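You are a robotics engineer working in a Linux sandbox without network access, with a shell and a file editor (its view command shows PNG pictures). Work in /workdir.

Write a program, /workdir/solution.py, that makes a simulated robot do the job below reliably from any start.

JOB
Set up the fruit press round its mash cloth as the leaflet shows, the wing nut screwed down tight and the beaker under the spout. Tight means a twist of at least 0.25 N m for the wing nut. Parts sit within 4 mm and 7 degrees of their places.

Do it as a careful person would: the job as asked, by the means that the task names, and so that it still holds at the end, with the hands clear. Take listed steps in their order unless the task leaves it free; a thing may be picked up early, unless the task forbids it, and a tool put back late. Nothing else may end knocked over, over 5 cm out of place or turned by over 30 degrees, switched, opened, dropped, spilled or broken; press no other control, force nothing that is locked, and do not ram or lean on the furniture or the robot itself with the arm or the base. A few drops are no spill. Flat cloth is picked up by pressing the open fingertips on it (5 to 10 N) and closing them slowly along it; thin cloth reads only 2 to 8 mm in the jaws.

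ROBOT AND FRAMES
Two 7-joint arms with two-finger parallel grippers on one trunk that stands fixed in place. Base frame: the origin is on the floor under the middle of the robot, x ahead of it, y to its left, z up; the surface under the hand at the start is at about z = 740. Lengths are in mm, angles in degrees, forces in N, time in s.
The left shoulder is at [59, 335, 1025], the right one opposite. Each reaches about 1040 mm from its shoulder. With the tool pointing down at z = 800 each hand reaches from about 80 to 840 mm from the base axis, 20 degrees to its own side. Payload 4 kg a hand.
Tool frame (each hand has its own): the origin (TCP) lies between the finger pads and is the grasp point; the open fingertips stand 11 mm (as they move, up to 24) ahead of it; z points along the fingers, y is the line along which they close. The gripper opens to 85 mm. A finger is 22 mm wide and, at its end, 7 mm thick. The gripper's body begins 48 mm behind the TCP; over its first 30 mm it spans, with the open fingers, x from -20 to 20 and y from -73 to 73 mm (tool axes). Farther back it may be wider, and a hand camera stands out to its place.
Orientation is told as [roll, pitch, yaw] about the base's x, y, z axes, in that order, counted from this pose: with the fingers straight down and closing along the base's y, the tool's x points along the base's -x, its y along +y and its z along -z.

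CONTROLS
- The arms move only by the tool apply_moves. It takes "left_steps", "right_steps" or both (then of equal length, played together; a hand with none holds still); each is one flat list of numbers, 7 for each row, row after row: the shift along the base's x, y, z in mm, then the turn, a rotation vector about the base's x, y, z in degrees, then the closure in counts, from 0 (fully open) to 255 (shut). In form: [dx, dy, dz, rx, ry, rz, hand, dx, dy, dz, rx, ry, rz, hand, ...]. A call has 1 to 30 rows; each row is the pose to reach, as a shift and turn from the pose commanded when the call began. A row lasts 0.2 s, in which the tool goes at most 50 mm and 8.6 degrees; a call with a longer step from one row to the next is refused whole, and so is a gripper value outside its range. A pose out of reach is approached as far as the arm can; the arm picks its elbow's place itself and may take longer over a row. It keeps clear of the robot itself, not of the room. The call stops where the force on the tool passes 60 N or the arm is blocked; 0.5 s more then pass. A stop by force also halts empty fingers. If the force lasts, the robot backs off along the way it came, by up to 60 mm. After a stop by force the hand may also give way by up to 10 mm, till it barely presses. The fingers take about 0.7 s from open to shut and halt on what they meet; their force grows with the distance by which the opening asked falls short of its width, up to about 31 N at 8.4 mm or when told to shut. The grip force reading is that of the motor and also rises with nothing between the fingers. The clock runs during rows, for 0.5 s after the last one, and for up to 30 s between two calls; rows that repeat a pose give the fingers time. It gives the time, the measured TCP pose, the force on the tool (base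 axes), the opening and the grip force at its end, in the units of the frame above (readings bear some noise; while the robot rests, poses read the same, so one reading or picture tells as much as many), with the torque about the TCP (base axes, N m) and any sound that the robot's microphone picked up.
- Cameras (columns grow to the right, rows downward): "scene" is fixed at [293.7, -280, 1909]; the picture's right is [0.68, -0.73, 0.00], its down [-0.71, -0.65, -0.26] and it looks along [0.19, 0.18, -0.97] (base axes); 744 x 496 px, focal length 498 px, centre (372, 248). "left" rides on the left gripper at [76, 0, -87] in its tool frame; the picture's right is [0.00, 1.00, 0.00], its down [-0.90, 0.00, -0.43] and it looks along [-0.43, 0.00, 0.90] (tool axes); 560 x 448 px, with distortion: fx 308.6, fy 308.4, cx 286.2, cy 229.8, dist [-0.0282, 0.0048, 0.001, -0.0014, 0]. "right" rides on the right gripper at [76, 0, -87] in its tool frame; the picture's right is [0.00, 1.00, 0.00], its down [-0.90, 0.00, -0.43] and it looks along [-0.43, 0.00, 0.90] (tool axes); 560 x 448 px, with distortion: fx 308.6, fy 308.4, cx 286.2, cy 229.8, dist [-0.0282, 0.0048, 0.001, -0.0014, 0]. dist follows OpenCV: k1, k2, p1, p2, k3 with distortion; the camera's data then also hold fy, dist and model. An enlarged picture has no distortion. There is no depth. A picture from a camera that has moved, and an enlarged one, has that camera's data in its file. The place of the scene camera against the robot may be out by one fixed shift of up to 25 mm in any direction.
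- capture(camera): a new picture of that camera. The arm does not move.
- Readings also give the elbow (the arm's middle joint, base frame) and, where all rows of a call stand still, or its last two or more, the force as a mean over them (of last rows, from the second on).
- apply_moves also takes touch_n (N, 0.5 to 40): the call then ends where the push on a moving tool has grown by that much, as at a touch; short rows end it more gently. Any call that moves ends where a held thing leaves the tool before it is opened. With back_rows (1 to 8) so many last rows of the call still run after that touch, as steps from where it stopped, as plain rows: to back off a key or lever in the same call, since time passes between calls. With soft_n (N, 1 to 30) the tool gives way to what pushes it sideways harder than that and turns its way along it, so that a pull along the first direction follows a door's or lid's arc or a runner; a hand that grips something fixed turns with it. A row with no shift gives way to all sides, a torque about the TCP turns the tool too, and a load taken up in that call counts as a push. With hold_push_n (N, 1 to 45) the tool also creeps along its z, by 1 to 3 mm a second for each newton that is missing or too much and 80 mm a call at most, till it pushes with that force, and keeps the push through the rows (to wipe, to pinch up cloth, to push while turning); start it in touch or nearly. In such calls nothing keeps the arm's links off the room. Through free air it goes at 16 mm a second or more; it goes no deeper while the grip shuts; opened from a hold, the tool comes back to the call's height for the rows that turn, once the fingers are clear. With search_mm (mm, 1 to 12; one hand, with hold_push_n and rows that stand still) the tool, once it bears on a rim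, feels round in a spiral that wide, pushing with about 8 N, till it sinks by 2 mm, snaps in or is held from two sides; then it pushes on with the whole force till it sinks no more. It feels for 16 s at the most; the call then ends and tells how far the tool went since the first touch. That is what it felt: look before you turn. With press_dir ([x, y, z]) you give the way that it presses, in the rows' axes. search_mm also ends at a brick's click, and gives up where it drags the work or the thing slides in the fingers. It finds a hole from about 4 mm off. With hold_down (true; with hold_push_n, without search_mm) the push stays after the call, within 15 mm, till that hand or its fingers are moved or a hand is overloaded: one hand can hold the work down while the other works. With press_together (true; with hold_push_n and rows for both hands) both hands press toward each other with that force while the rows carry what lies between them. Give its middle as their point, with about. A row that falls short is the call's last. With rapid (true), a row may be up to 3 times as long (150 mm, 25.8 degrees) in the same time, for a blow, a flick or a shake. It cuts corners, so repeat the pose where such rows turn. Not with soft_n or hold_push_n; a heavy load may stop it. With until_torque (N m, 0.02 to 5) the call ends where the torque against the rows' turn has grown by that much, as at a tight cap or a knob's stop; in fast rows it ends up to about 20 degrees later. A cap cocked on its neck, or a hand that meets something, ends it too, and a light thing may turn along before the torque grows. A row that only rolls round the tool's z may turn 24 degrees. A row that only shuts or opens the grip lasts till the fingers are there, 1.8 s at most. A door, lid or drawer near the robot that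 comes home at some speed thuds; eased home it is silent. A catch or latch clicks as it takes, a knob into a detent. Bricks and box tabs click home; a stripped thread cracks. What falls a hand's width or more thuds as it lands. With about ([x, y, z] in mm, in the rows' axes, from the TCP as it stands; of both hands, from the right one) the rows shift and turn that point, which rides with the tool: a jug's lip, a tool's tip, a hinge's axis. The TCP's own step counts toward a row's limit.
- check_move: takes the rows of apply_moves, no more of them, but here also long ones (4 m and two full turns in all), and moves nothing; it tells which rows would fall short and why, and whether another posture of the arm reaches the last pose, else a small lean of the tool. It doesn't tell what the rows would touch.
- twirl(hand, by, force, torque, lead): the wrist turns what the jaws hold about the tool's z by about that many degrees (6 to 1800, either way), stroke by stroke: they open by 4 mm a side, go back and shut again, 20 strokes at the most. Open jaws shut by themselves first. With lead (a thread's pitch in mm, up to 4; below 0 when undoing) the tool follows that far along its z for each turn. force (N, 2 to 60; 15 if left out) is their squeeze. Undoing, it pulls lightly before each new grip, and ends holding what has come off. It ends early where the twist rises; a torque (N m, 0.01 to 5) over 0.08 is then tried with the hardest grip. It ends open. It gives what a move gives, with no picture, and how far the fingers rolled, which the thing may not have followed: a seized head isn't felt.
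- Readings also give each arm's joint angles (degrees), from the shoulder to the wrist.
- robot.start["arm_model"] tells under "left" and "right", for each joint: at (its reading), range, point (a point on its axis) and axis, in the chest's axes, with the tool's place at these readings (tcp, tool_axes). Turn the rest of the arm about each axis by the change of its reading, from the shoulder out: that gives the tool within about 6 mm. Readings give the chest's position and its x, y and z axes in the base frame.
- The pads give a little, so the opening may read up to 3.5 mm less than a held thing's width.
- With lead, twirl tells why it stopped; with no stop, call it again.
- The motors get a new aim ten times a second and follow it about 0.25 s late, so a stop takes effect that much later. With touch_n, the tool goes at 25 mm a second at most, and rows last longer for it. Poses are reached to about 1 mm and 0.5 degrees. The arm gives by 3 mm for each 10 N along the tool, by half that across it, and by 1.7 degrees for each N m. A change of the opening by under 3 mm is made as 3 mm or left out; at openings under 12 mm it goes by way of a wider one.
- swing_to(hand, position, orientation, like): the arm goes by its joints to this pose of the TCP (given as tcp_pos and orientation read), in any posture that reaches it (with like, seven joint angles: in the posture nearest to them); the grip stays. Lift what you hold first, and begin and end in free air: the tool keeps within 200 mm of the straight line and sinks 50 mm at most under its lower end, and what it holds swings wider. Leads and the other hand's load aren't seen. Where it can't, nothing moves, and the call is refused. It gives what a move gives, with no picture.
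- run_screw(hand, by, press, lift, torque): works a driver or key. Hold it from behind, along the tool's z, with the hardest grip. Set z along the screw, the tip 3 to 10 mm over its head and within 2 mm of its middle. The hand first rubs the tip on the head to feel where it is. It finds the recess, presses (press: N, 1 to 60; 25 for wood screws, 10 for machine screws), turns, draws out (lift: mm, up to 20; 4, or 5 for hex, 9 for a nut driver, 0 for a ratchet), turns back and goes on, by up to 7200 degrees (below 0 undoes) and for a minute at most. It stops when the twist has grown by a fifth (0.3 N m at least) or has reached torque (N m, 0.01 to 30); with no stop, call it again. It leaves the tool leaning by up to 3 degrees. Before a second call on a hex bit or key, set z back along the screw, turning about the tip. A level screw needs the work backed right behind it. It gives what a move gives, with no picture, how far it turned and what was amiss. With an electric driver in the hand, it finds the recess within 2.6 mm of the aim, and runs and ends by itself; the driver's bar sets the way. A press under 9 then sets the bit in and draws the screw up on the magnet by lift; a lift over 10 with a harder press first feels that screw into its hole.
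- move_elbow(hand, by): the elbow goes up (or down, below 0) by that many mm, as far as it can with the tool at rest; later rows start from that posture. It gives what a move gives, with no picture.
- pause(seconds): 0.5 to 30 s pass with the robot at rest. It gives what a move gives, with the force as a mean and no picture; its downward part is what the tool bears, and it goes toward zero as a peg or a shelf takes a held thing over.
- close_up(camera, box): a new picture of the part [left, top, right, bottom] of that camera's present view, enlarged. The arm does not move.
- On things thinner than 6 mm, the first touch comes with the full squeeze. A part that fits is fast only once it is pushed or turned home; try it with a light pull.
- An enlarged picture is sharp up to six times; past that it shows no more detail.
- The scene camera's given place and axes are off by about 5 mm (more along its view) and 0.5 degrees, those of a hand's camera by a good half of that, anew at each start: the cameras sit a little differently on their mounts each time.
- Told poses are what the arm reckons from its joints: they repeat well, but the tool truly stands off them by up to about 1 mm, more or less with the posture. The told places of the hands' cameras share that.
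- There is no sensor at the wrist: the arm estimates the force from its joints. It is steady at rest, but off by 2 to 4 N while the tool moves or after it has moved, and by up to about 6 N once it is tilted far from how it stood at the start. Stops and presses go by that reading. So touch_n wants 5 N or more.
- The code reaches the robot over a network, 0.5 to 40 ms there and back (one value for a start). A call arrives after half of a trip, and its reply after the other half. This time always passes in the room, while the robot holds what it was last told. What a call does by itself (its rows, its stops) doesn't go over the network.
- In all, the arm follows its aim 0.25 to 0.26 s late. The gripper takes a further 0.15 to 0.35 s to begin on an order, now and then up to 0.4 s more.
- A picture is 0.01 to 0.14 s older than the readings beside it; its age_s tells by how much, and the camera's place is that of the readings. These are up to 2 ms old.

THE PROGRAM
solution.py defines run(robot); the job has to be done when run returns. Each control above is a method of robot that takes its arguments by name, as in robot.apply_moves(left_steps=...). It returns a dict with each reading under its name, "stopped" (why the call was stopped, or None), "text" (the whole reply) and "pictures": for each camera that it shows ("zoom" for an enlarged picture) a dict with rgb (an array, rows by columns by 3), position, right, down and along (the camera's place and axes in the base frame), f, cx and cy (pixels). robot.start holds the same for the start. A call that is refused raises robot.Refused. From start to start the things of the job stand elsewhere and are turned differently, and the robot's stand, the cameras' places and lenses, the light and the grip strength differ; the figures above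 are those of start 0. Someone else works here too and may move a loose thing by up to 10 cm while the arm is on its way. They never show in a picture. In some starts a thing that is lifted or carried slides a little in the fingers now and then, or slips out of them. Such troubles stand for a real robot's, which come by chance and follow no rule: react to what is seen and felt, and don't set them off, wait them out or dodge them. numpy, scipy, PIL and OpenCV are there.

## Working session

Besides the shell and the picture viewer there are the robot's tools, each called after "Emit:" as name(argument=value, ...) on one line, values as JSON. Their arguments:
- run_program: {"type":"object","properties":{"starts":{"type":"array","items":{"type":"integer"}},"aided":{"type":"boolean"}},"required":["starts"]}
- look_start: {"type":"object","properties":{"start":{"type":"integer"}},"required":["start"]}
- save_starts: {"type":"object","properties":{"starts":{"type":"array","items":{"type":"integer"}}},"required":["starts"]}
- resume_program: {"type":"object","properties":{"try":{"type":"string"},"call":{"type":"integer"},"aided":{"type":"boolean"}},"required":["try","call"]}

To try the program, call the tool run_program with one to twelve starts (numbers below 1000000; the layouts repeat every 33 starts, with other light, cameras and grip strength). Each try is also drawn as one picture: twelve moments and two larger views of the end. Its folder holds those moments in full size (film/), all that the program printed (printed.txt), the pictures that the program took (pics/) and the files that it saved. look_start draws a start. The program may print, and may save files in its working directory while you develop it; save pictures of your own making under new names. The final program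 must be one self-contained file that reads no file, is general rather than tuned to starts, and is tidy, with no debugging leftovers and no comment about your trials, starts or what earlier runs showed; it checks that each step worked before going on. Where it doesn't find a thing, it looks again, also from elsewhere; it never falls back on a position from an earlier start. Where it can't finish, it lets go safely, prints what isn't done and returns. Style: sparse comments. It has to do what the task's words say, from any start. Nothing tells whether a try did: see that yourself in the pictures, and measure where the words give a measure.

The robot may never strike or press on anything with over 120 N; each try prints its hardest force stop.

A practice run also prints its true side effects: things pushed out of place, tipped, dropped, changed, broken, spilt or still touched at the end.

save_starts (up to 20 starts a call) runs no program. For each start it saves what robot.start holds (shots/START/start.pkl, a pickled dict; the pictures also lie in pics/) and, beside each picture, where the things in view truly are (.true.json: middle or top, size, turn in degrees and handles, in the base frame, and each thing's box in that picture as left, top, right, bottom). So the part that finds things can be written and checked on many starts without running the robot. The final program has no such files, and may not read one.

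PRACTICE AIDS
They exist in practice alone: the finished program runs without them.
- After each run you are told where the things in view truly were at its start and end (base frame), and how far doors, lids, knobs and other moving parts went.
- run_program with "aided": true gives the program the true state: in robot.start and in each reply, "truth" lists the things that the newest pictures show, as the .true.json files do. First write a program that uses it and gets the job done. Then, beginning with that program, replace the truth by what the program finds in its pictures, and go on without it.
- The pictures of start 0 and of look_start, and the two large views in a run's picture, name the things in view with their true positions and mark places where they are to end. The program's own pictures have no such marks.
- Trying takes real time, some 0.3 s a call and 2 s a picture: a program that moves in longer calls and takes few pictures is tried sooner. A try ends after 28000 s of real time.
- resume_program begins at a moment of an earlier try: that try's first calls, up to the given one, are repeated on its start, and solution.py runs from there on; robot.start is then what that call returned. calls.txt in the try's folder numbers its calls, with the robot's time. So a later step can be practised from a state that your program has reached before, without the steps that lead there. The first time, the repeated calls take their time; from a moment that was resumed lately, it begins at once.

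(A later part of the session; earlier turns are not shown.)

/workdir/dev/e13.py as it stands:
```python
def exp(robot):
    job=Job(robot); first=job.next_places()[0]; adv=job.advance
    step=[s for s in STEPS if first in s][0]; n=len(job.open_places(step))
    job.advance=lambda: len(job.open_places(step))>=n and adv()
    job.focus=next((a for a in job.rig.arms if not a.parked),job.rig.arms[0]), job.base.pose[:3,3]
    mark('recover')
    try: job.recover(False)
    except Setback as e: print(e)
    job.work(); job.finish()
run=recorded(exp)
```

```bash
cd /workdir && cat src/70_handle.py src/75_nut.py
```

```text
# ---------------------------------------------------------------- taking parts and putting them down

NEARBY = np.array([3.0, 3.0, 0.3, 0.1, 0.1, 3.0])
GRIPPED = np.array([0.7, 0.6, 0.5, 0.8, 1.0, 0.8])
STILL = np.array([0.12, 0.12, 0.12, 0.2, 0.2, 0.2])
SAGGED = np.array([0.4, 0.4, 5.0, 0.8, 2.0, 0.8])
SLID = np.array([2.0, 1.0, 3.0, 2.0, 5.0, 2.0])


class Handler(Workplace):
    def pictures(self, arm, thing):
        """The hand's view, and an enlarged one as well if the thing is small."""
        views = [arm.look()]
        if thing.kind is STAPLE:
            pose = views[0].tool @ arm.hold if thing is arm.load else thing.pose
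            views.append(arm.look(apply(pose, (0, 0, -12)), 32))
        return views

    def confirm(self, arm, thing):
        """Fits a thing that is about to be taken to a fresh view; raises if it is not there."""
        views, screens = self.pictures(arm, thing), screens_of(self.things, thing)
        before = thing.pose
        fit = settle(views, thing, screens, NEARBY, 2.5)
        if fit < 0.5:
            found = Thing(thing.kind, before)
            sweep_table(views[:1], found, screens, 12, 12)
            fit, thing.pose = max((fit, thing.pose), (settle(views, found, screens, NEARBY, 2.5) - 0.08, found.pose),
                                  key=lambda option: option[0])
        colours, shown = self.colours_of(views, thing)
        note(f"confirm {thing.kind.name} {difference(before, thing.pose)} e{fit:.2f} c{colours:.2f} n{shown:.2f}")  # dev
        sketch(views, [thing], "confirm")  # dev
        if fit < 0.36 or shown > 0.3 and colours < (0.05 if thing.kind in (NUT, STAPLE) else 0.5):
            self.things.remove(thing)
            raise Setback(f"the {thing.kind.name} is not where it was")
        return views[0]

    def lift(self, arm, spot):
        """Lifts the load straight up, or back along the spot's way in if something stands over it."""
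        start, others = arm.aim, [thing for thing in self.things if thing is not arm.load]
        way = np.array([(0, 0, 25), (0, 0, LIFT)])
        balls = hand_balls(arm.gap, arm.load.shape, arm.hold)
        if spot.place and clearance(arm.side, [raised(start, z) for z in (25, 35, LIFT)], balls, others).min() < -1:
            way = spot.way_in[::-1]
        if any(arm.glide(shift(*offset) @ start, 5, touch=12) for offset in way[:-1]) \
                or arm.glide(shift(*way[-1]) @ start, 10):
            name = arm.load.kind.name
            if arm.holding:
                arm.glide(start, 5, touch=12)
                self.let_go(arm, 4)
            raise Setback(f"the {name} did not come up")
        arm.take_bearing()

    def grasp(self, move):
        arm, grip, thing = self.arms[move.side], move.grip, move.thing
        self.focus = arm, thing.pose[:3, 3]
        on_thing = inverse(thing.pose) @ move.source @ grip.pose
        others = [other for other in self.things if other is not thing]
        _, opening, way = approach(arm.side, thing.pose @ on_thing, grip.width, thing, others)
        arm.ask_gap(opening)
        self.travel(arm, shift(*LIFT * way) @ thing.pose @ on_thing)
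        view = self.confirm(arm, thing)
        aim = thing.pose @ on_thing @ inverse(view.tool) @ arm.pose
        met = arm.glide(shift(*32 * way) @ aim, 8) or arm.glide(aim, 5, touch=8)
        if not met:
            arm.set_gap(grip.width - 5 if thing.kind is BEAKER else 0)
        note(f"  gripped {met} gap {arm.gap} of {grip.width} force {arm.force} off {difference(aim, arm.pose)}")  # dev
        if met or abs(arm.gap - grip.width) > 3.4:
            thing.bad_grips.append(grip.pose)
            arm.set_gap(opening)
            arm.glide(shift(*LIFT * way) @ aim, 8)
            raise Setback(f"the fingers did not get hold of the {thing.kind.name}")
        thing.pose, thing.place = thing.pose @ on_thing @ inverse(grip.pose), None
        arm.load, arm.grip, arm.hold = thing, grip, inverse(grip.pose)
        _, arm.hold = self.fit_hold(arm, self.pictures(arm, thing), arm.hold, GRIPPED, 2.5)
        note(f"  grasp {difference(np.eye(4), arm.hold @ arm.grip.pose)} e{_:.2f}")  # dev

    def fit_hold(self, arm, views, hold, spread, reach):
        """How well the load fits the views when it may differ so much from this hold, and the hold found."""
        thing, tool = arm.load, views[0].tool
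        hanging = tool @ shift(z=fingertip(arm.gap) - 6) @ turn(y=np.degrees(np.arctan2(-tool[2, 0], -tool[2, 2])))
        thing.pose = tool @ hold
        motion, fit = refine(views, [thing], spread, screens_of(self.things, thing), hanging, reach)
        return fit, inverse(tool) @ motion @ thing.pose

    def check_hold(self, arm, views):
        """Measures anew how the load sits in the fingers, in which it may have slid down or swung."""
        thing, tool = arm.load, views[0].tool
        pads = tool @ shift(z=fingertip(arm.gap) - 6)
        down = unit(tool[2, 1] * tool[:3, 1] - UP)
        swung = [shift(*5 * down) @ nudge(pads, [0, 0, 0, 0, angle, 0]) @ tool @ arm.hold
                 for angle in range(-25, 26, 5)]
        slid = sweep(views, thing.shape, swung, np.array([down, 0.4 * np.cross(down, tool[:3, 1])]), 10, 1.25,
                     screens_of(self.things, thing))
        guesses = (arm.hold, STILL, 0.6), (arm.hold, SAGGED, 3.0), (inverse(tool) @ slid, SLID, 2.0)
        options = [self.fit_hold(arm, views, *guess) for guess in guesses]
        fit, arm.hold = options[np.argmax([fit - doubt for (fit, _), doubt in zip(options, (0, 0.1, 0.2))])]
        thing.pose = tool @ arm.hold
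        note(f"  hold {difference(np.eye(4), arm.hold @ arm.grip.pose)} e{'/'.join(f'{o[0]:.2f}' for o in options)} gap {arm.gap} f {arm.force}")  # dev
        if fit < 0.2 or not arm.holding:
            raise Setback(f"the {thing.kind.name} is not in the fingers as it was")

    def between_lugs(self, views, goal):
        """A staple's goal, moved to the middle between the two holes as these views show them."""
        lugs = [Thing(LUG, self.base.pose @ turn(z=90 - 90 * np.sign((inverse(self.base.pose) @ goal)[1, 3]))
                      @ shift(*LUG_HOLE * [k, 1], TRAY_FLOOR + LUG_TOP)) for k in (1, -1)]
        before = np.array([lug.pose[:3, 3] for lug in lugs])
        for lug in lugs:
            settle(views, lug, screens_of(self.of_kind(STAPLE)), ON_TABLE * [0.2, 0.2, 1, 1, 1, 0.1], 1.5)
        after = np.array([lug.pose[:3, 3] for lug in lugs])
        note("  lugs", apply(inverse(self.base.pose), after).ravel())  # dev
        a, b = before[1] - before[0], after[1] - after[0]
        return moved(goal, np.r_[(after - before).mean(0), np.degrees(np.cross(unit(a), unit(b))) * 0.5 * UP])

    def sight(self, arm, spot, index):
        """The aim that would bring the load to this pose of the spot, as the hand's camera now sees the two."""
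        views = self.pictures(arm, arm.load)
        self.check_hold(arm, views)
        if spot.place:
            self.check_assembly(views)
        elif spot.support:
            settle(views, spot.support, screens_of(self.things, spot.support))
        goal = spot.poses[index]
        if spot.place and spot.place.kind is STAPLE:
            goal = self.between_lugs(views, goal)
        sketch(views, self.assembly + [arm.load], "sight")  # dev
        return goal @ inverse(arm.load.pose) @ arm.pose

    def line_up(self, arm, spot, index):
        """Brings the load over its seat; gives the aim at which it would sit there."""
        for attempt in range(3):
            arm.take_bearing()
            seat = self.sight(arm, spot, index)
            error = difference(arm.aim @ arm.hold, shift(*spot.way_in[-1]) @ seat @ arm.hold)
            note(f"  line up {error} lag {difference(arm.aim, arm.pose)}")  # dev
            if np.abs(error).max() > 12:
                raise Setback(f"the {arm.load.kind.name} has shifted in the fingers")
            if np.abs(error).max() < 1.5 or attempt == 2:
                return seat
            arm.glide(shift(*spot.way_in[-1]) @ seat, 3)

    def lower(self, arm, spot, seat):
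        """Lowers the load till it bears; tells how far above the seat that was."""
        top = arm.aim[2, 3] - seat[2, 3]
        heights = [top] + [z for z in (*range(46, 12, -4), 12, 10, 8, 6, 4, 2, 0.5, -1, -1) if z < top - 1]
        arm.feel([shift(*spot.at_height(z)) @ seat for z in heights], 8)
        note(f"  lowered: left {arm.pose[2, 3] - seat[2, 3]:.1f} force {arm.force} lag {difference(arm.aim, arm.pose)}")  # dev
        if not arm.holding:
            raise Setback(f"the {arm.load.kind.name} slipped out")
        return arm.pose[2, 3] - seat[2, 3]

    def goal_cost(self, arm, spot):
        """The cost of putting the load down at this spot as it is held now, and the best pose's index."""
        others = [thing for thing in self.things if thing is not arm.load]
        best = best_goal(arm.side, arm.load.kind, Grip(inverse(arm.hold), arm.grip.width, 0), spot, others)
        if best[1] is None and np.abs(difference(np.eye(4), arm.hold @ arm.grip.pose)).max() < 4:
            return best_goal(arm.side, arm.load.kind, arm.grip, spot, others)
        return best

    def goal_index(self, arm, spot):
        index = self.goal_cost(arm, spot)[1]
        if index is None:
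            raise Setback(f"the {arm.load.kind.name} cannot be put there as it is held")
        return index

    def come_near(self, arm, entry):
        """Stops over this pose of the load, above the spindle if it can, to see that the press is still there."""
        lowest = apply(entry, arm.load.shape.corners)[:, 2].min()
        balls = hand_balls(arm.gap, arm.load.shape, arm.hold)
        others = [thing for thing in self.things if thing is not arm.load]
        for rise in np.arange(min(TABLE + SPINDLE_TOP + 10 - lowest, 130), 30, -20):
            stop = raised(entry, rise) @ inverse(arm.hold)
            if strain(arm.side, stop) < 0.95 and clearance(arm.side, [stop], balls, others)[0] > 10:
                self.travel(arm, stop)
                views = self.pictures(arm, arm.load)
                self.check_hold(arm, views)
                try:
                    return self.check_assembly(views)
                except Setback:
                    return self.check_assembly(self.base_views([arm]))

    def put(self, arm, spot):
        thing, index = arm.load, self.goal_index(arm, spot)
        if spot.place:
            planned = spot.poses[index] @ inverse(arm.hold)
            self.come_near(arm, shift(*spot.way_in[0]) @ spot.poses[index])
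            if np.abs(difference(planned, spot.poses[index] @ inverse(arm.hold))).max() > 4:
                index = self.goal_index(arm, spot)
        self.travel(arm, shift(*spot.way_in[0]) @ spot.poses[index] @ inverse(arm.hold))
        seat = self.sight(arm, spot, index)
        if np.abs(difference(arm.aim, shift(*spot.way_in[0]) @ seat)).max() > 6:
            raise Setback(f"the {thing.kind.name} has shifted in the fingers")
        try:
            self.seat(arm, spot, index, seat)
        except Setback:
            for offset in spot.way_in[::-1]:
                if arm.holding and offset[2] > arm.aim[2, 3] - seat[2, 3]:
                    arm.glide(shift(*offset) @ seat, 5, touch=12)
            raise
        thing.pose = spot.poses[index]
        if thing.kind is NUT:
            thing.pose = thing.pose @ turn(z=heading(arm.pose @ arm.hold) - heading(thing.pose))
        self.let_go(arm, spot.slack)
        if spot.support and spot.support.kind is HOLDER:
            thing.pose = raised(thing.pose, -SLOT_DROP)

    def seat(self, arm, spot, index, seat):
        for offset in spot.way_in[1:]:
            if arm.glide(shift(*offset) @ seat, 5, touch=10):
                raise Setback(f"the {arm.load.kind.name} met something on its way in")
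        allowance = np.inf if not spot.support else 2.5 if arm.load.kind is BLOCK else 9.0
        for miss in ((0, 0), (1, 0), (-1, 0), (0, 1), (0, -1)):
            seat = self.line_up(arm, spot, index)
            mark("lower")  # dev
            if self.lower(arm, spot, nudge(self.base.pose, [*miss, 0, 0, 0, 0]) @ seat) < allowance:
                if not spot.place or arm.load.kind is not NUT or self.start_thread(arm):
                    return
            arm.glide(shift(*spot.way_in[-1]) @ seat, 5, touch=12)
        raise Misfit(f"the {arm.load.kind.name} does not go into its place")

    def start_thread(self, arm):
        """Presses the nut on while turning it a little; tells whether a light pull then finds it fast."""
        start = arm.pose
        axis = shift(*(start @ arm.hold)[:3, 3])
        arm.play([nudge(axis, [0, 0, -depth, 0, 0, -angle]) @ start
                  for depth, angle in ((2, 0), (4, 0), (4, 0), (4, 5), (4, 10), (4, 15), (4, 20))])
        pressed = arm.pose
        arm.glide(raised(arm.aim, pressed[2, 3] - arm.aim[2, 3] + 3.5), 3)
        fast = arm.pose[2, 3] - pressed[2, 3] < 1.8
        note(f"  thread: pressed {pressed[2, 3] - start[2, 3]:.1f} z {(pressed @ arm.hold)[2, 3] - TABLE:.1f} rose {arm.pose[2, 3] - pressed[2, 3]:.1f} force {arm.force}")  # dev
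        arm.glide(raised(arm.aim, -3.5), 3)
        return fast

    def let_go(self, arm, slack):
        arm.set_gap(arm.grip.width + 2 * slack)
        thing, arm.load = arm.load, None
        way = -65 * arm.pose[:3, 2] if thing.aslant else way_out(arm.side, arm.pose, arm.gap, self.things)[1]
        note(f"  let go: gap {arm.gap} force {arm.force} way {way}")  # dev
        start = arm.aim
        if arm.play([shift(*(share * way)) @ start for share in (0.04, 0.1, 0.18, 0.3, 0.45, 0.65, 0.85, 1, 1)]):
            raise Setback("the hand was caught on its way out")
        arm.take_bearing()

    def carry_out(self, move):
        """Takes a part and puts it down; a part that is still held after a setback is tried again."""
        arm = self.arms[move.side]
        self.grasp(move)
        self.lift(arm, move.spot)
        self.check_hold(arm, self.pictures(arm, move.thing))
        for attempt in range(3):
            try:
                return self.put(arm, move.spot)
            except Setback as setback:
                if not arm.holding or attempt == 2 or isinstance(setback, Misfit):
                    move.thing.bad_grips.append(move.grip.pose)
                    raise
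                note("SETBACK, trying again:", setback)  # dev

    def push_out(self, thing):
        """Pushes a part that cannot be gripped toward more room, with the shut fingertips."""
        push = choose_push(thing, self.things, self.table)
        if push:
            side, pose, stroke = push
            arm = self.arms[side]
            self.focus = arm, thing.middle + stroke
            arm.ask_gap(0)
            self.travel(arm, raised(pose, LIFT))
            self.things.remove(thing)
            if not arm.glide(pose, 5, touch=8):
                note(f"PUSH {thing.kind.name} by {stroke} lean {180 - tilt(pose):.0f} f {arm.force}")  # dev
                arm.glide(shift(*stroke) @ pose, 5, touch=10)
                note(f"  pushed to {difference(pose, arm.pose)} f {arm.force}")  # dev
                arm.glide(shift(*-8 * unit(stroke)) @ arm.aim, 4)
            arm.glide(raised(arm.aim, LIFT), 8, touch=12)

    def set_down(self, arm):
        """Puts the load back on the table, by touch alone if need be."""
        thing = arm.load
        with contextlib.suppress(Setback):
            self.check_hold(arm, self.pictures(arm, thing))
            spots = joined(self.stands(thing)) + joined(self.beds(thing))
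            for spot in [spot for spot in spots if self.goal_cost(arm, spot)[1] is not None][:1]:
                self.put(arm, spot)
        if arm.holding:
            for place in free_places(thing, self.things, self.table, 8):
                over = from_course(arm.side, np.r_[place, TABLE + 150, arm.course[3:]])[0]
                over[:2, 3] += place - apply(over @ arm.hold, thing.shape.middle)[:2]
                if strain(arm.side, np.array([over, raised(over, -130)]), True).max() < 1:
                    with contextlib.suppress(Setback):
                        self.travel(arm, over)
                        break
            arm.glide(raised(arm.aim, TABLE + 15 - arm.aim[2, 3]), 5, touch=8)
            self.focus = arm, arm.pose[:3, 3]
            thing.pose = arm.pose @ arm.hold
            self.let_go(arm, 8)
        self.back_off(arm)

    def back_off(self, arm):
        """Lifts the hand clear after a setback and takes note of a load that is gone."""
        self.rig.call("pause", seconds=1.0)
        arm.aim = arm.pose
        if arm.load and not arm.holding:
            self.things.remove(arm.load)
            self.focus, arm.load = (arm, arm.pose[:3, 3]), None
        others = [thing for thing in self.things if thing is not arm.load]
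        if clearance(arm.side, [arm.pose], hand_balls(arm.gap, arm.load and arm.load.shape, arm.hold), others)[0] < 4:
            way = 40 * UP if arm.load else way_out(arm.side, arm.pose, arm.gap, others)[1]
            arm.glide(shift(*way) @ arm.aim, 5, touch=15)


# ---------------------------------------------------------------- screwing the nut down

SPANNER_GAP = 48.0
LAST_ROLL = 105.0
TIGHT = 0.7  # N m, with room for the error of the reading
ON_SPINDLE = np.array([0.4, 0.4, 5.0, 0.3, 0.3, 8.0])


class Spanner:
    """The half-open fingers astride the nut's hub: rolled about the tool's axis, they push on both wings."""

    def __init__(self, side, axis, lean):
        self.side, self.lean = side, lean
        self.lift = 40 + 0.6 * lean
        self.level = tool_pose(axis + (NUT_SEAT + 12) * UP, bearing(side, axis) + 180, lean)
        self.level = self.level @ shift(z=6 - fingertip(SPANNER_GAP))
        worst = strain(side, np.array([self.pose(0), self.pose(0, True)])).max()
        self.cost = (lean / 20) ** 2 + 2 * worst ** 2 + 10 * max(worst - 0.9, 0)

    def pose(self, roll, lifted=False):
        return raised(self.level @ turn(z=roll), self.lift * lifted)

    def rolls(self, start, end, step, lifted=False):
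        return [self.pose(roll, lifted) for roll in np.linspace(start, end, int(abs(end - start) / step) + 2)]

    def meets_wings(self, nut):
        """The roll, early in the wrist's range, at which the fingers come to the wings."""
        return wrap(heading(self.level) - heading(nut.pose) + 57 + 10, 180) - 10


class Fitter(Handler):
    def locate_nut(self, arm, nut):
        """Fits the nut's turn and height on the spindle to a fresh view; tells the height."""
        views = [arm.look()]
        self.check_assembly(views, nut)
        screens, foot = screens_of(self.things, nut), self.base.pose
        poses = [foot @ shift(z=NUT_SEAT + z) @ turn(z=yaw) for z in (0, 4, 8, 12) for yaw in range(0, 180, 5)]
        nut.pose = sweep(views, nut.shape, poses, np.eye(3)[:2], 0, 1.5, screens)
        fit = settle(views, nut, screens, ON_SPINDLE, 2.0)
        sketch(views, self.assembly + [nut], "nut")  # dev
        note(f"  nut at {(inverse(foot) @ nut.pose)[:3, 3]} yaw {heading(nut.pose):.0f} e{fit:.2f}")  # dev
        if fit < 0.3:
            raise Setback("the wing nut is not on the spindle")
        return nut.pose[2, 3] - TABLE

    def choose_spanner(self):
        return min((Spanner(side, self.base.pose[:3, 3], lean) for side in self.arms for lean in range(0, 29, 2)),
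                   key=lambda spanner: spanner.cost + 0.2 * self.arms[spanner.side].parked)

    def stroke(self, arm, spanner, start, stride, twists):
        """One stroke from above the nut and back; tells whether the nut is tight, and the roll reached."""
        if arm.glide(spanner.pose(start), 5, touch=8):
            arm.glide(spanner.pose(start, True), 8)
            raise Setback("the fingers landed on the wing nut")
        roll, wary, twist = start, 0, 0.0
        while roll < LAST_ROLL - 3 and twist < TIGHT:
            goal = roll + 5 if wary else min(roll + stride, LAST_ROLL)
            rolls = spanner.rolls(roll, goal, 8 + stride / 18)
            stopped = arm.play(rolls[-1:]) if wary else arm.play(rolls, until_torque=0.5)
            if stopped and "torque grew" not in stopped:
                raise Setback(f"the hand was stopped at the wing nut: {stopped}")
            roll = (roll + goal) / 2 + heading(inverse(spanner.pose((roll + goal) / 2)) @ arm.aim)
            twists.append(arm.reading("wrist_torque")[2])
            twist = twists[-1] - np.median(twists)
            wary = 6 if stopped or twist > 0.3 else max(wary - 1, 0)
            if wary:  # dev
                note(f"   roll {roll:.0f} {(stopped or '')[:18]} twist {twist:.2f} F {arm.force} gap {arm.gap} lag {difference(arm.aim, arm.pose)}")  # dev
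        note(f"  stroke {start:.0f}..{roll:.0f} {np.array(twists[-9:])} {self.rig.readings['clock']}")  # dev
        tight = twist >= TIGHT
        back = spanner.rolls(roll, roll - (45 if tight else 25), 7)
        if arm.play(back + [raised(back[-1], spanner.lift * share) for share in (0.2, 0.6, 1, 1)]):
            raise Setback("the hand was caught at the wing nut")
        return tight, roll

    def screw_down(self, nut):
        """Turns the nut until it is tight, or no longer comes down; tells whether it is tight."""
        spanner = self.choose_spanner()
        arm = self.arms[spanner.side]
        self.focus = arm, nut.pose[:3, 3]
        note(f"=== screw {arm.name} lean {spanner.lean} cost {spanner.cost:.2f}")  # dev
        arm.ask_gap(SPANNER_GAP)
        self.travel(arm, spanner.pose(spanner.meets_wings(nut) - 35, True))
        height, twists = self.locate_nut(arm, nut), [0.0]
        spanner = Spanner(arm.side, self.base.pose[:3, 3], spanner.lean)
        start = spanner.meets_wings(nut) - 35
        arm.glide(spanner.pose(start, True), 8)
        for count in range(24):
            near_seat = height - count % 4 < NUT_SEAT + 3.5
            tight, roll = self.stroke(arm, spanner, start, 24 if near_seat else 220, twists)
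            if tight or count % 4 == 3:
                before, height = height, self.locate_nut(arm, nut)
                if tight or height > before - 1.5:
                    return tight and height < NUT_SEAT + 4
            start = roll - 215
            if arm.play(spanner.rolls(roll - 25, start, 22, True)):
                raise Setback("the hand was stopped over the wing nut")
        return False
```

```bash
cd /workdir && cat dev/res.py dev/mk.sh dev/e3.py; grep -n "MARK\|TEST\|FOUND\|SETBACK\|===" runs/047_start10/notes.txt | tail -40; grep -n "MARK\|TEST\|FOUND\|SETBACK\|===" runs/047_start15/notes.txt | tail -30
```

```text
# usage: res.py RUNDIR CALL exp.py -> solution.py that resumes from that mark
import sys,pickle,base64,zlib,subprocess
exec(open('/workdir/dev/base.py').read())
run_,call,exp=sys.argv[1],int(sys.argv[2]),sys.argv[3]
m=pickle.load(open(run_+'/marks.pkl','rb'))
st=pickle.loads(m[call][1])
st['table']=outline_of([Thing(KINDS[n],T) for n,T,p in pickle.loads(m[min(m)][1])['things']])
subprocess.run(['/workdir/dev/mk.sh',exp])
open('/workdir/solution.py','a').write(f"\nFIRST_CALL={call}\nSTATE={base64.b64encode(zlib.compress(pickle.dumps(st)))!r}\n")
print(m[call][0])
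#!/bin/bash
# usage: mk.sh experiment.py  -> solution.py
cd /workdir; cat src/*.py dev/rec.py "$@" > solution.py
def exp(robot):
    job=Job(robot)
    if 'STATE' not in globals(): job.survey()
    job.work(); job.finish()
run=recorded(exp)
64:[31] MARK step
65:[31] === basket half left cost 0.4 width 7 lean 24 clock 62.8
83:[49] MARK lower
89:[53] MARK step
90:[53] === basket half left cost 0.9 width 7 lean 24 clock 125.6
105:[69] MARK lower
111:[73] MARK step
112:[73] === staple right cost 0.6 width 30 lean 8 clock 156.5
134:[98] MARK lower
140:[103] MARK step
141:[103] === staple right cost 0.7 width 30 lean 8 clock 192.0
158:[124] MARK lower
164:[129] MARK step
165:[129] === half board left cost 1.6 width 14 lean 8 clock 220.7
183:[147] MARK lower
189:[151] MARK step
190:[151] === half board left cost 2.4 width 14 lean 0 clock 259.7
196:[164] TEST DROP half board at [-44.09 -25.69 333.21]
197:[164] SETBACK test drop
198:[164] MARK recover
251:[183] FOUND half board [443.4  224.54 756.17] -47 t140
253:[183] MARK step
258:[189] SETBACK the half board could not be taken to its place from where it lay
259:[189] MARK recover
313:[208] FOUND half board [456.37 174.41 756.48] -49 t140
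332:[225] MARK step
336:[230] SETBACK the half board could not be taken to its place from where it lay
337:[230] MARK recover
388:[249] FOUND half board [500.03 143.   756.52] -56 t140
407:[266] MARK step
411:[271] SETBACK the half board could not be taken to its place from where it lay
294:[207] MARK step
295:[207] === staple left cost 1.8 width 30 lean 15 clock 421.0
312:[228] MARK lower
318:[233] MARK step
319:[233] === half board left cost 1.4 width 14 lean 8 clock 471.4
324:[240] SETBACK the half board did not come up
325:[240] MARK recover
373:[258] FOUND half board [426.68 323.41 752.69] -168 t0
375:[258] MARK step
376:[258] === staple left cost 1.8 width 30 lean 15 clock 554.7
393:[279] MARK lower
399:[284] MARK step
400:[284] === half board left cost 1.4 width 14 lean 8 clock 602.7
415:[300] MARK lower
421:[304] MARK step
422:[304] === half board right cost 2.0 width 14 lean 16 clock 637.4
429:[317] TEST DROP half board at [   4.56 -128.37  248.12]
430:[317] SETBACK test drop
431:[317] MARK recover
484:[338] FOUND half board [474.52  98.45 758.12] -142 t169
486:[338] MARK step
492:[345] SETBACK the half board could not be taken to its place from where it lay
493:[345] MARK recover
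549:[365] FOUND half board [454.24  57.52 759.13] -130 t168
569:[383] MARK step
574:[389] SETBACK the half board could not be taken to its place from where it lay
575:[389] MARK recover
626:[409] FOUND half board [416.24  15.96 752.31] -129 t149
646:[427] MARK step
651:[433] SETBACK the half board could not be taken to its place from where it lay
```

```bash
cd /workdir && cat src/40_plan.py
```

```text
# ---------------------------------------------------------------- grips

class Grip:
    """A way to pinch a part: the tool's pose in the part's frame."""

    def __init__(self, pose, width, cost):
        self.pose, self.width, self.cost = pose, width, cost


def pinches(frame, width, face, anchors, cost=0.0, widest=None, by_corner=False):
    """Grips that close along the frame's y on a face (x0, x1, z0, z1), leaning every way about that line.

    With widest, the pads cover no more than that of the face's top edge, evenly about its middle.
    With by_corner, a corner of the pads reaches to the anchor, as it must for a part that lies flat.
    """
    x0, x1, z0, z1 = face
    spots = np.stack(np.meshgrid(np.linspace(x0, x1, 25), [0.0], np.linspace(z0, z1, 11)), -1).reshape(-1, 3)
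    pad = np.mgrid[-11:11.1:0.5, 0:1, -37:0.1:0.5].reshape(3, -1).T
    area = (x1 - x0) * (z1 - z0)
    leans, bites = (range(24, 91, 6), [0]) if by_corner else (range(-176, 180, 8), (-1, 2, 5, 8))
    for (x, z), lean, bite in itertools.product(anchors, leans, bites):
        tip = shift(x, 0, z) @ turn(y=lean) @ turn(y=180) @ shift(-11 * by_corner, 0, bite)
        if widest:
            covered = apply(tip, pad)
            covered = covered[covered[:, 2] < z1, 0]
            if not len(covered) or np.ptp(covered) > widest or abs(lean) > 70:
                continue
            tip = shift(-(covered.min() + covered.max()) / 2) @ tip
        local = apply(inverse(tip), spots)
        held = ((np.abs(local[:, 0]) < 11) & (local[:, 2] < 0) & (local[:, 2] > -37)).mean() * area / min(area, 280)
        for flip in (0, 180) if held > (0.18 if by_corner else 0.35) else ():
            yield Grip(frame @ tip @ turn(z=flip) @ shift(z=-fingertip(width)), width,
                       cost + 3 * max(1 - held, 0) ** 2 + abs(x) / 90)


@functools.lru_cache(maxsize=None)
def grips_of(kind, toppled):
    """The usual grips, and with toppled also those that turn a part over."""
    across, along = turn(z=90), (0, 12, -12, 22, -22, 29, -29)

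    def stave(k):
        return turn(z=25.2 * k) @ shift(59.9) @ across

    usual = {
        BASKET: [(stave(k), 7, (-10, 10, 70, 92), [(0, 83), (0, 91)], 0.25 * k * k, 29) for k in range(-2, 3)],
        BOARD: [(shift(NOTCH) @ across, 14, (-40, 40, 12, 25), [(x, 19) for x in along])],
        BLOCK: [(np.eye(4), 14, (-40, 40, 1.5, 18.5), [(x, 11) for x in along]),
                (across, 80, (-7, 7, 0, 20), [(0, 10)], 2.5)],
        PLATE: [(np.eye(4), 30, (-1, 1, 9, 20), [(0, 13)])],
        NUT: [(turn(z=yaw), 27.2, (-1, 1, 2, 18), [(0, 9)], abs(yaw) / 35) for yaw in (0, 25, -25)],
        STAPLE: [(across, 30, (-3, 3, 3, 16), [(0, 9)]), (np.eye(4), 6, (-15, 15, 4, 16), [(0, 10)], 0.8)],
        BEAKER: [(np.eye(4), 50, (-1, 1, 26, 49), [(0, 33), (6, 33), (-6, 33)]),
                 (shift(y=22.4), 7, (-8, 8, 36, 52), [(0, 42)], 2.0, 29)]}
    turning = {
        BASKET: [(stave(3 * k), 7, (-10, 10, 28, 68), [(4 * k, 48)]) for k in (1, -1)]
        + [(stave(2.1 * k), 8.5, (-15, 15, 70, 92), [(0, z) for z in (83, 85, 88)], 0.5, 33) for k in (1, -1)]
        + [(shift(10, 78 * k, LUG_TOP - 5.4) @ ON_EDGE, 10.8, (-8, 8, -6, 6), [(-2, 0), (2, 0)], 1.0) for k in (1, -1)],
        BOARD: [(shift(27.7) @ across, 54.6, (-14, 14, 0, 11.8), [(x, 6) for x in (0, 7, -7)]),
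                (shift(z=5.9) @ ON_EDGE, 11.8, (33, 54, -12, 12), [(42, 0)])]
        + [(shift(0, y, 5.9) @ ON_EDGE, 11.8, (1, 15, -11, 11), [(7, 0)], 0.5) for y in (21, -21)],
        PLATE: [(np.eye(4), 74, (-8, 8, 0, 8), [(0, 4)]), (shift(z=4) @ ON_EDGE, 8, (18, 36, -10, 10), [(26, 0)])],
        BLOCK: [(across, 80, (-7, 7, 0, 20), [(-5, z) for z in (9, 13, 17, 21)], 0, None, True),
                (shift(z=10) @ ON_EDGE, 20, (-14, 14, -7, 7), [(0, 0), (6, 1), (-6, 1)])],
        NUT: [(shift(z=9) @ ON_EDGE, 18, (-8, 8, -13, 13), [(0, 0)]),
              (across, 79, (-4, 4, 24.5, 27), [(0, 25.7)]),
              (across, 79, (-4, 4, 24.5, 27), [(-0.5, 25.7), (-2, 25.7), (-2, 33)], 0, None, True)],
        STAPLE: [(end @ across, 30, (-3, 3, 0, 16), [(-1.5, z) for z in (7, 9, 11, 13, 19)], 0, None, True)
                 for end in (np.eye(4), shift(z=16) @ turn(x=180))]
        + [(shift(z=-3) @ ON_EDGE, 38, (-12, 12, -2, 2), [(0, 0.5)], 1.0)],
        BEAKER: [(across, 50, (-1, 1, 8, 44), [(0, 26)])]}
    families = usual[kind] + (turning[kind] if toppled else [])
    return [grip for family in families for grip in pinches(*family)]


# ---------------------------------------------------------------- clearance and routes

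ROOMY = 20.0


def clearance(side, poses, balls, things):
    """For each tool pose, how far the balls it carries and the forearm stay from the things and the table."""
    poses = np.asarray(poses)
    points = balls[:, :3] @ poses[:, :3, :3].transpose(0, 2, 1) + poses[:, None, :3, 3]
    wrist = poses[:, :3, 3] - HAND_LENGTH * poses[:, :3, 2]
    forearm = np.linspace(wrist, posture(side, poses)[4], 7, axis=1)
    points, radii = np.concatenate([points, forearm], 1), np.r_[balls[:, 3], np.full(7, 52.0)]
    x, y, z = np.moveaxis(points, 2, 0).astype(np.float32)
    gaps = np.minimum((z - radii).min(1) - TABLE, ROOMY)
    reach = (radii + ROOMY).astype(np.float32)
    for thing in things:
        corners = apply(thing.pose, thing.shape.corners).astype(np.float32)
        low, high = corners.min(0), corners.max(0)
        which, ball = np.nonzero((z < high[2] + reach) & (x > low[0] - reach) & (x < high[0] + reach)
                                 & (y > low[1] - reach) & (y < high[1] + reach))
        if len(which):
            distances = thing.shape.distance(apply(inverse(thing.pose), points[which, ball]))
            np.minimum.at(gaps, which, distances - radii[ball] - (10 if thing.kind is LEAFLET else 0))
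    return gaps


def hand_balls(gap, load=None, in_hand=None):
    balls = gripper_balls(round(min(gap, OPEN)))
    if load is None:
        return balls
    points = apply(in_hand, load.points[::max(1, len(load.points) // 250)])
    return np.r_[balls, np.c_[points, np.zeros(len(points))]]


def within_reach(side, course):
    """This course, drawn in toward the shoulder until the arm reaches it."""
    course = course.copy()
    inward = unit(SHOULDER[:2] * [1, side] - course[:2])
    while posture(side, from_course(side, course))[0][0] > 705 and course[0] > 300:
        course[:2] += 8 * inward
    return course


def headroom(poses, balls, dome):
    """How far the balls are above the height for travel, which rises to a wide dome over the press if one is given."""
    points = balls[:, :3] @ poses[:, :3, :3].transpose(0, 2, 1) + poses[:, None, :3, 3]
    away = np.inf if dome is None else np.linalg.norm(points[..., :2] - dome, axis=2) - balls[:, 3]
    return (points[..., 2] - balls[:, 3] - TABLE - np.interp(away, (125, 195, 250), (255, 185, 100))).min(1)


def plan_route(side, start, goal, balls, things, dome, rng):
    """Courses from start to goal that keep in reach, clear of the things and well above the table."""
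    ends = from_course(side, [start, goal])
    end_gaps, end_strain = clearance(side, ends, balls, things), strain(side, ends, True).max()
    end_room = headroom(ends, balls, dome)

    def length(a, b):
        return np.abs((b - a) * [1, 1, 1, 1.5, 2, 2]).max(-1)

    @functools.lru_cache(maxsize=None)
    def passable(i, j):
        poses = from_course(side, np.linspace(stops[i], stops[j], int(length(stops[i], stops[j]) / 12) + 2))
        if strain(side, poses, True).max() > max(1, end_strain + 0.02):
            return False
        away = poses[:, None, :3, 3] - ends[:, :3, 3]
        room = (end_room - 12 + 0.8 * np.linalg.norm(away[..., :2], axis=2)).min(1)
        if (headroom(poses, balls, dome) < np.minimum(room, 0)).any():
            return False
        need = np.minimum((end_gaps - 1.5 + 0.06 * np.linalg.norm(away, axis=2)).min(1), 18)
        return all((clearance(side, poses[k::4], balls, things) >= need[k::4]).all() for k in range(min(4, len(poses))))

    def above(course, z):
        return within_reach(side, np.r_[course[:2], max(course[2], z), course[3:]])

    def somewhere():
        share = rng.choice([0, 1, rng.uniform()])
        course = start + share * (goal - start) + rng.normal(0, [1, 1, 0, 0.2, 0.08, 0.08]) * rng.uniform(0, 150)
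        course[3] = np.clip(course[3], min(start[3], goal[3], 70), max(start[3], goal[3], 290))
        course[4:] *= rng.choice([1, rng.uniform()])
        return above(course, rng.uniform(850, 1180))

    stops = [start, goal] + [above(course, z) for z in range(860, 1150, 35) for course in (start, goal)]
    for extra in (0, 40, 160):
        stops += [somewhere() for _ in range(extra)]
        costs = length(np.array(stops)[:, None], np.array(stops)) + 60
        blocked = [k for k in range(2, len(stops)) if not passable(k, k)]
        costs[blocked] = costs[:, blocked] = np.inf
        for _ in range(600):
            before = dijkstra(costs, indices=1, return_predecessors=True)[1]
            if before[0] < 0:
                break
            route = [0]
            while route[-1] != 1:
                route.append(int(before[route[-1]]))
            barred = next((leg for leg in zip(route, route[1:]) if not passable(*sorted(leg))), None)
            if barred is None:
                route = np.array(stops)[route]
                return route[np.r_[True, length(route[:-1], route[1:]) > 0.01]]
            costs[barred] = costs[barred[::-1]] = np.inf
    return None


# ---------------------------------------------------------------- choosing how to take a part and put it down

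LIFT = 45.0
PUSH = 60.0
HANDY = np.array([480.0, 0.0])


class Spot:
    """Where a part is to be put: poses that will do, the way in as shifts in the base frame, and what bears it."""

    def __init__(self, poses, way_in, entry=((0, 0, 0),), place=None, support=None):
        self.on_support = inverse(support.pose) @ poses if support else np.asarray(poses)
        self.way_in = np.asarray(way_in, float)
        self.entry = np.r_[self.way_in[-1:], entry]
        self.place, self.support = place, support
        self.slack = 3.0 if support else 6.0

    @property
    def poses(self):
        return self.support.pose @ self.on_support if self.support else self.on_support

    def at_height(self, z):
        """The shift on the last stretch of the way in, at this height above the seat."""
        return np.array([*(np.interp(z, self.entry[::-1, 2], self.entry[::-1, k]) for k in (0, 1)), z])


def awkwardness(side, poses, shifts):
    """A cost for tool poses, also when shifted so; infinite where the arm should not try."""
    worst = np.max([strain(side, shift(*s) @ poses) for s in [(0, 0, 0), *shifts]], axis=0)
    lean = np.degrees(np.arccos(np.clip(-poses[..., 2, 2], -1, 1)))
    sight = poses[..., 2, :3] @ unit(LENS)
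    cost = 1.8 * worst ** 2 + 1.5 * ramp(worst, 0.9, 1) + (lean / 55) ** 2 + 2 * ramp(-sight, -0.8, -0.3)
    return np.where((worst < 1) & (lean < 70) & (side * poses[..., 1, 3] > -400), cost, np.inf)


def tightness(gap):
    return np.where(gap > 1.2, 1.2 * (1 - np.minimum(gap, 6) / 6) ** 2, np.inf)


def approach(side, tool, width, thing, others):
    """A cost for how tight it is to come round a part, the opening for that, and the direction to come from."""
    def room(way, gap, things):
        return clearance(side, [shift(*d * way) @ tool for d in (0, 12, 25, LIFT)], hand_balls(gap), things).min()

    options = []
    for gap, extra in ((min(width + 18, OPEN), 0), (min(width + 9, OPEN), 0.4)):
        options.append((tightness(room(UP, gap, others + [thing])) + extra, gap, UP))
        if options[-1][0] > 1 and thing.toppled:
            least = min(room(UP, gap, others), room(-tool[:3, 2], gap, others + [thing]))
            options.append((tightness(least) + extra + 0.5, gap, -tool[:3, 2]))
    return min(options, key=lambda option: option[0])


def ways_out(tool):
    return [unit(UP - tool[:3, 2]), -tool[:3, 2], UP, unit(UP - 3 * tool[:3, 2] * [1, 1, 0])]


def way_out(side, tool, gap, things):
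    """The shift that takes the open hand away from a part, and the least clearance on the way."""
    options = []
    for way in ways_out(tool):
        path = np.array([shift(*(d * way)) @ tool for d in (3, 7, 11, 15, 20, 25, 31, 42, 58)])
        if strain(side, path, True).max() < 1:
            gaps = clearance(side, path, hand_balls(gap), things)
            options.append((min(gaps.min(), 2.5) + 0.1 * np.minimum(gaps, 5).sum(), gaps.min(), 58 * way))
    return max(options, key=lambda option: option[0])[1:] if options else (-1.0, 58 * UP)


def put_cost(side, kind, grip, pose, spot, things):
    tool = pose @ grip.pose
    corners = np.r_[spot.way_in, [[0, 0, 0]]]
    path = [shift(*s) @ tool for a, b in zip(corners, corners[1:]) for s in np.linspace(a, b, 3)]
    gap = clearance(side, path, hand_balls(grip.width), things).min()
    if gap > 1.2:
        gap = min(gap, 2.5 + way_out(side, tool, grip.width + 2 * spot.slack, things + [Thing(kind, pose)])[0],
                  clearance(side, [tool], hand_balls(grip.width + 2 * spot.slack), things)[0] + 1)
    return tightness(gap)


def best_goal(side, kind, grip, spot, things, bound=np.inf):
    """The cost of putting a part down with this grip, and the index of the best of the spot's poses."""
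    return cheapest(awkwardness(side, spot.poses @ grip.pose, spot.way_in), bound,
                    lambda js: clearance(side, spot.poses[js] @ grip.pose,
                                         hand_balls(grip.width + 2 * spot.slack), things) + 1,
                    lambda j: put_cost(side, kind, grip, spot.poses[j], spot, things))


class Move:
    """A part, lying in the pose source, taken to a spot by one arm with one grip."""

    def __init__(self, cost, thing, side, grip, source, spot):
        self.cost, self.thing, self.side, self.grip, self.source, self.spot = cost, thing, side, grip, source, spot


def best_take(side, grip, thing, things):
    """The cost of taking a part with this grip, and the best of its like poses; kept while nothing moves."""
    known = thing.takes.setdefault(np.array([other.pose for other in things]).tobytes(), {})
    if (side, grip) not in known:
        sources = thing.pose @ np.array(likenesses(thing.kind))
        tools, others = sources @ grip.pose, [other for other in things if other is not thing]
        cost, index = cheapest(awkwardness(side, tools, [LIFT * UP]), np.inf,
                               lambda js: clearance(side, tools[js], hand_balls(grip.width + 9), others),
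                               lambda j: approach(side, tools[j], grip.width, thing, others)[0])
        known[side, grip] = cost, sources[index or 0]
    return known[side, grip]


def choose_move(thing, spot, things, sides, bound=np.inf):
    """The best way to bring a thing to a spot in one go, or None; sides maps each arm's side to an extra cost."""
    grips = grips_of(thing.kind, thing.toppled or Thing(thing.kind, spot.poses[0]).toppled)
    poses = np.array([grip.pose for grip in grips])
    sources = thing.pose @ np.array(likenesses(thing.kind))
    others = [other for other in things if other is not thing]
    downward = [((ends[:, 2, :3] @ poses[:, :3, 2].T) < -0.3).any(0) for ends in (sources, spot.poses)]
    queue = []
    for side, extra in sides.items():
        usable = np.flatnonzero(np.all(downward, axis=0))
        take = awkwardness(side, sources[:, None] @ poses[usable], [LIFT * UP]).min(0)
        usable, take = usable[np.isfinite(take)], take[np.isfinite(take)]
        put = awkwardness(side, spot.poses[:, None] @ poses[usable], spot.way_in).min(0)
        for k in np.flatnonzero(np.isfinite(put)):
            grip = grips[usable[k]]
            failures = sum(np.abs(difference(old, grip.pose)).max() < 10 for old in thing.bad_grips)
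            cost = extra + grip.cost + 1.5 * failures
            queue.append((cost + take[k] + put[k], cost, side, grip))
    best = None
    for least, cost, side, grip in sorted(queue, key=lambda entry: entry[0]):
        if least >= bound:
            break
        take, source = best_take(side, grip, thing, things)
        if cost + take < bound:
            cost += take + best_goal(side, thing.kind, grip, spot, others, bound - cost - take)[0]
            if cost < bound:
                best, bound = Move(cost, thing, side, grip, source, spot), cost - 0.1
    return best


def choose_way(thing, spots, things, sides, bound=np.inf):
    """The best move to any of these spots; the first is preferred."""
    best = None
    for spot in spots:
        best = choose_move(thing, spot, things, sides, min(bound, best.cost - 0.6 if best else np.inf)) or best
    return best


def cheapest(costs, bound, quick_gaps, full_cost):
    """The least sum under the bound of a known cost and one that is slow to find, and its index."""
    best = np.inf, None
    hopeful = np.flatnonzero(costs < bound)
    if len(hopeful):
        for least, index in sorted(zip(costs[hopeful] + tightness(quick_gaps(hopeful)), hopeful)):
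            if least >= min(bound, best[0] - 0.1):
                break
            best = min(best, (costs[index] + full_cost(index), index), key=lambda entry: entry[0])
    return best


def outline_of(things):
    """Opposite corners of a rectangle of table: that round all that stands on it, and a little to the sides."""
    corners = np.concatenate([apply(thing.pose, thing.shape.corners) for thing in things])
    feet = corners[corners[:, 2] < TABLE + 5, :2]
    return np.array([feet.min(0) - [0, 60], feet.max(0) + [0, 60]])


def overhang(table, points):
    """How far each point is outside the table's known outline."""
    return np.maximum(table[0] - points[..., :2], points[..., :2] - table[1]).max(-1)


def free_places(thing, things, table, count):
    """Places on the table, well apart, with room for this thing; the handiest first."""
    grid = np.mgrid[430:790:15, -570:571:15].reshape(2, -1).T
    taken = np.concatenate([apply(other.pose, other.shape.points[::3]) for other in things if other is not thing])
    size = np.linalg.norm((thing.shape.corners - thing.shape.middle)[:, :2], axis=1).max()
    room = np.where(overhang(table, grid) < -20 - size / 2, cKDTree(taken[:, :2]).query(grid)[0] - size, 0)
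    costs = np.linalg.norm(grid - HANDY, axis=1) / 300 + 2 * (1 - ramp(room, 0, 50))
    places = []
    for k in np.argsort(costs):
        if room[k] > 8 and len(places) < count and all(np.linalg.norm(grid[k] - place) > 90 for place in places):
            places.append(grid[k])
    return places


def choose_push(thing, things, table):
    """The arm, the pose of its shut fingers behind a part, and the shift that gives the part most room; or None."""
    others, points = [other for other in things if other is not thing], apply(thing.pose, thing.shape.points)
    firm = [other for other in others if other.place or other.kind not in (BLOCK, BOARD, PLATE, NUT)]
    foot = np.r_[thing.middle[:2], max(points[:, 2].min(), TABLE) + 3]
    poses = np.array([tool_pose(foot, yaw, lean) @ shift(11 * np.sign(lean), 0, -fingertip(0))
                      for yaw in range(0, 360, 20) for lean in range(-45, 46, 15)])

    def gaps(way, obstacles):
        return [min(other.shape.distance(apply(inverse(other.pose), points + d * way)).min() for other in obstacles)
                for d in (0, 6, 15, 30, 45, PUSH)]

    options = []
    for way in np.c_[arc(1, count=24), np.zeros(24)]:
        to_firm, to_all, goal = gaps(way, firm), gaps(way, others), foot + PUSH * way
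        if min(to_firm) > min(to_firm[0], 0) - 1 and overhang(table, goal) < max(overhang(table, foot), -35):
            worth = min(to_all[-1], 30) / 15 - 2 * (min(to_all[1:]) < -1) - np.linalg.norm(goal[:2] - HANDY) / 60
            in_line = np.abs((points - foot) @ np.cross(way, UP)) < 15
            starts = shift(*(((points - foot) @ way)[in_line].min() - 17) * way) @ poses
            stroke = (PUSH + 8) * way
            for side in SIDES.values():
                room = [clearance(side, raised(starts, z), hand_balls(0), things) for z in (0, 20, LIFT)]
                room += [clearance(side, shift(*s * stroke) @ starts, hand_balls(0), firm) for s in (0.3, 0.6, 1)]
                costs = awkwardness(side, starts, [LIFT * UP, stroke]) + tightness(np.min(room, axis=0)) - worth
                options.append((costs.min(), side, starts[costs.argmin()], stroke))
    cost, *push = min(options, key=lambda option: option[0], default=[np.inf])
    return push if np.isfinite(cost) else None


def joined(spots):
    """A list with one spot that has the poses of all these, whose ways in are the same."""
    return [Spot(np.concatenate([spot.poses for spot in spots]), first.way_in, support=first.support)
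            for first in spots[:1]]


def choose_detour(thing, stops, spots, things, sides, bound=np.inf):
    """The first of two moves that bring a thing to one of the spots by way of one of the stops, or None."""
    best, others = None, [other for other in things if other is not thing]
    for stop in stops:
        waiting = Thing(thing.kind, stop.poses[0])
        first = choose_move(thing, stop, things, sides, bound - 0.3)
        second = first and choose_way(waiting, spots, others + [waiting], dict.fromkeys(sides, 0), bound - first.cost)
        if second:
            best, bound = first, first.cost + second.cost - 0.2
    return best
```

```bash
cd /workdir && python dev/res.py runs/047_start10 164 dev/e13.py
```

```text
recover
```

Emit:
resume_program(try="047_start10", call=164)

```text
start 10: the program ran to its end; ended at 509 s after 76 calls; force stops 0; side effects: none; picture: runs/049_start10/film.png
truly, at the start (base frame, mm): press base middle [508.0, -38.0, 863.0], turned -90.0 degrees; basket half middle [637.0, 171.0, 786.0], turned 71.0 degrees; locking staple middle [619.0, -222.0, 767.0], turned -84.0 degrees; basket half middle [719.0, 332.0, 786.0], turned -130.0 degrees; locking staple middle [625.0, -286.0, 767.0], turned -84.0 degrees; half board middle [409.0, 186.0, 753.0], turned 155.0 degrees; half board middle [437.0, 399.0, 753.0], turned -100.0 degrees; notched block middle [360.0, -353.0, 750.0], turned -121.0 degrees; notched block middle [434.0, -254.0, 750.0], turned -51.0 degrees; notched block middle [639.0, -433.0, 750.0], turned -153.0 degrees; notched block middle [519.0, -252.0, 750.0], turned -110.0 degrees; pressure plate middle [455.0, -346.0, 750.0], turned 87.0 degrees; juice beaker middle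 [474.0, -482.0, 766.0], turned 75.0 degrees; wing nut middle [732.0, -257.0, 755.0], turned 14.0 degrees; staple block middle [622.0, -254.0, 755.0], turned -84.0 degrees
truly, at the end (base frame, mm): press base middle [508.0, -38.0, 863.0], turned -90.0 degrees; basket half middle [536.0, -5.0, 864.0], turned 89.0 degrees; locking staple middle [612.0, -37.0, 899.0], turned -91.0 degrees; basket half middle [536.0, -71.0, 864.0], turned -90.0 degrees; locking staple middle [459.0, -38.0, 899.0], turned -90.0 degrees; half board middle [535.0, -67.0, 901.0], turned -90.0 degrees; half board middle [535.0, -10.0, 901.0], turned 90.0 degrees; notched block middle [360.0, -353.0, 750.0], turned -121.0 degrees; notched block middle [434.0, -254.0, 750.0], turned -51.0 degrees; notched block middle [639.0, -433.0, 750.0], turned -153.0 degrees; notched block middle [519.0, -252.0, 750.0], turned -110.0 degrees; pressure plate middle [455.0, -346.0, 750.0], turned 87.0 degrees; juice beaker middle [474.0, -482.0, 766.0], turned 75.0 degrees; wing nut middle [732.0, -257.0, 755.0], turned 14.0 degrees
Not done: lower block, lower block, upper block, upper block, pressure plate, wing nut, beaker, tightening the wing nut
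MB 273 calls 240 real time 253 cpu 105
```

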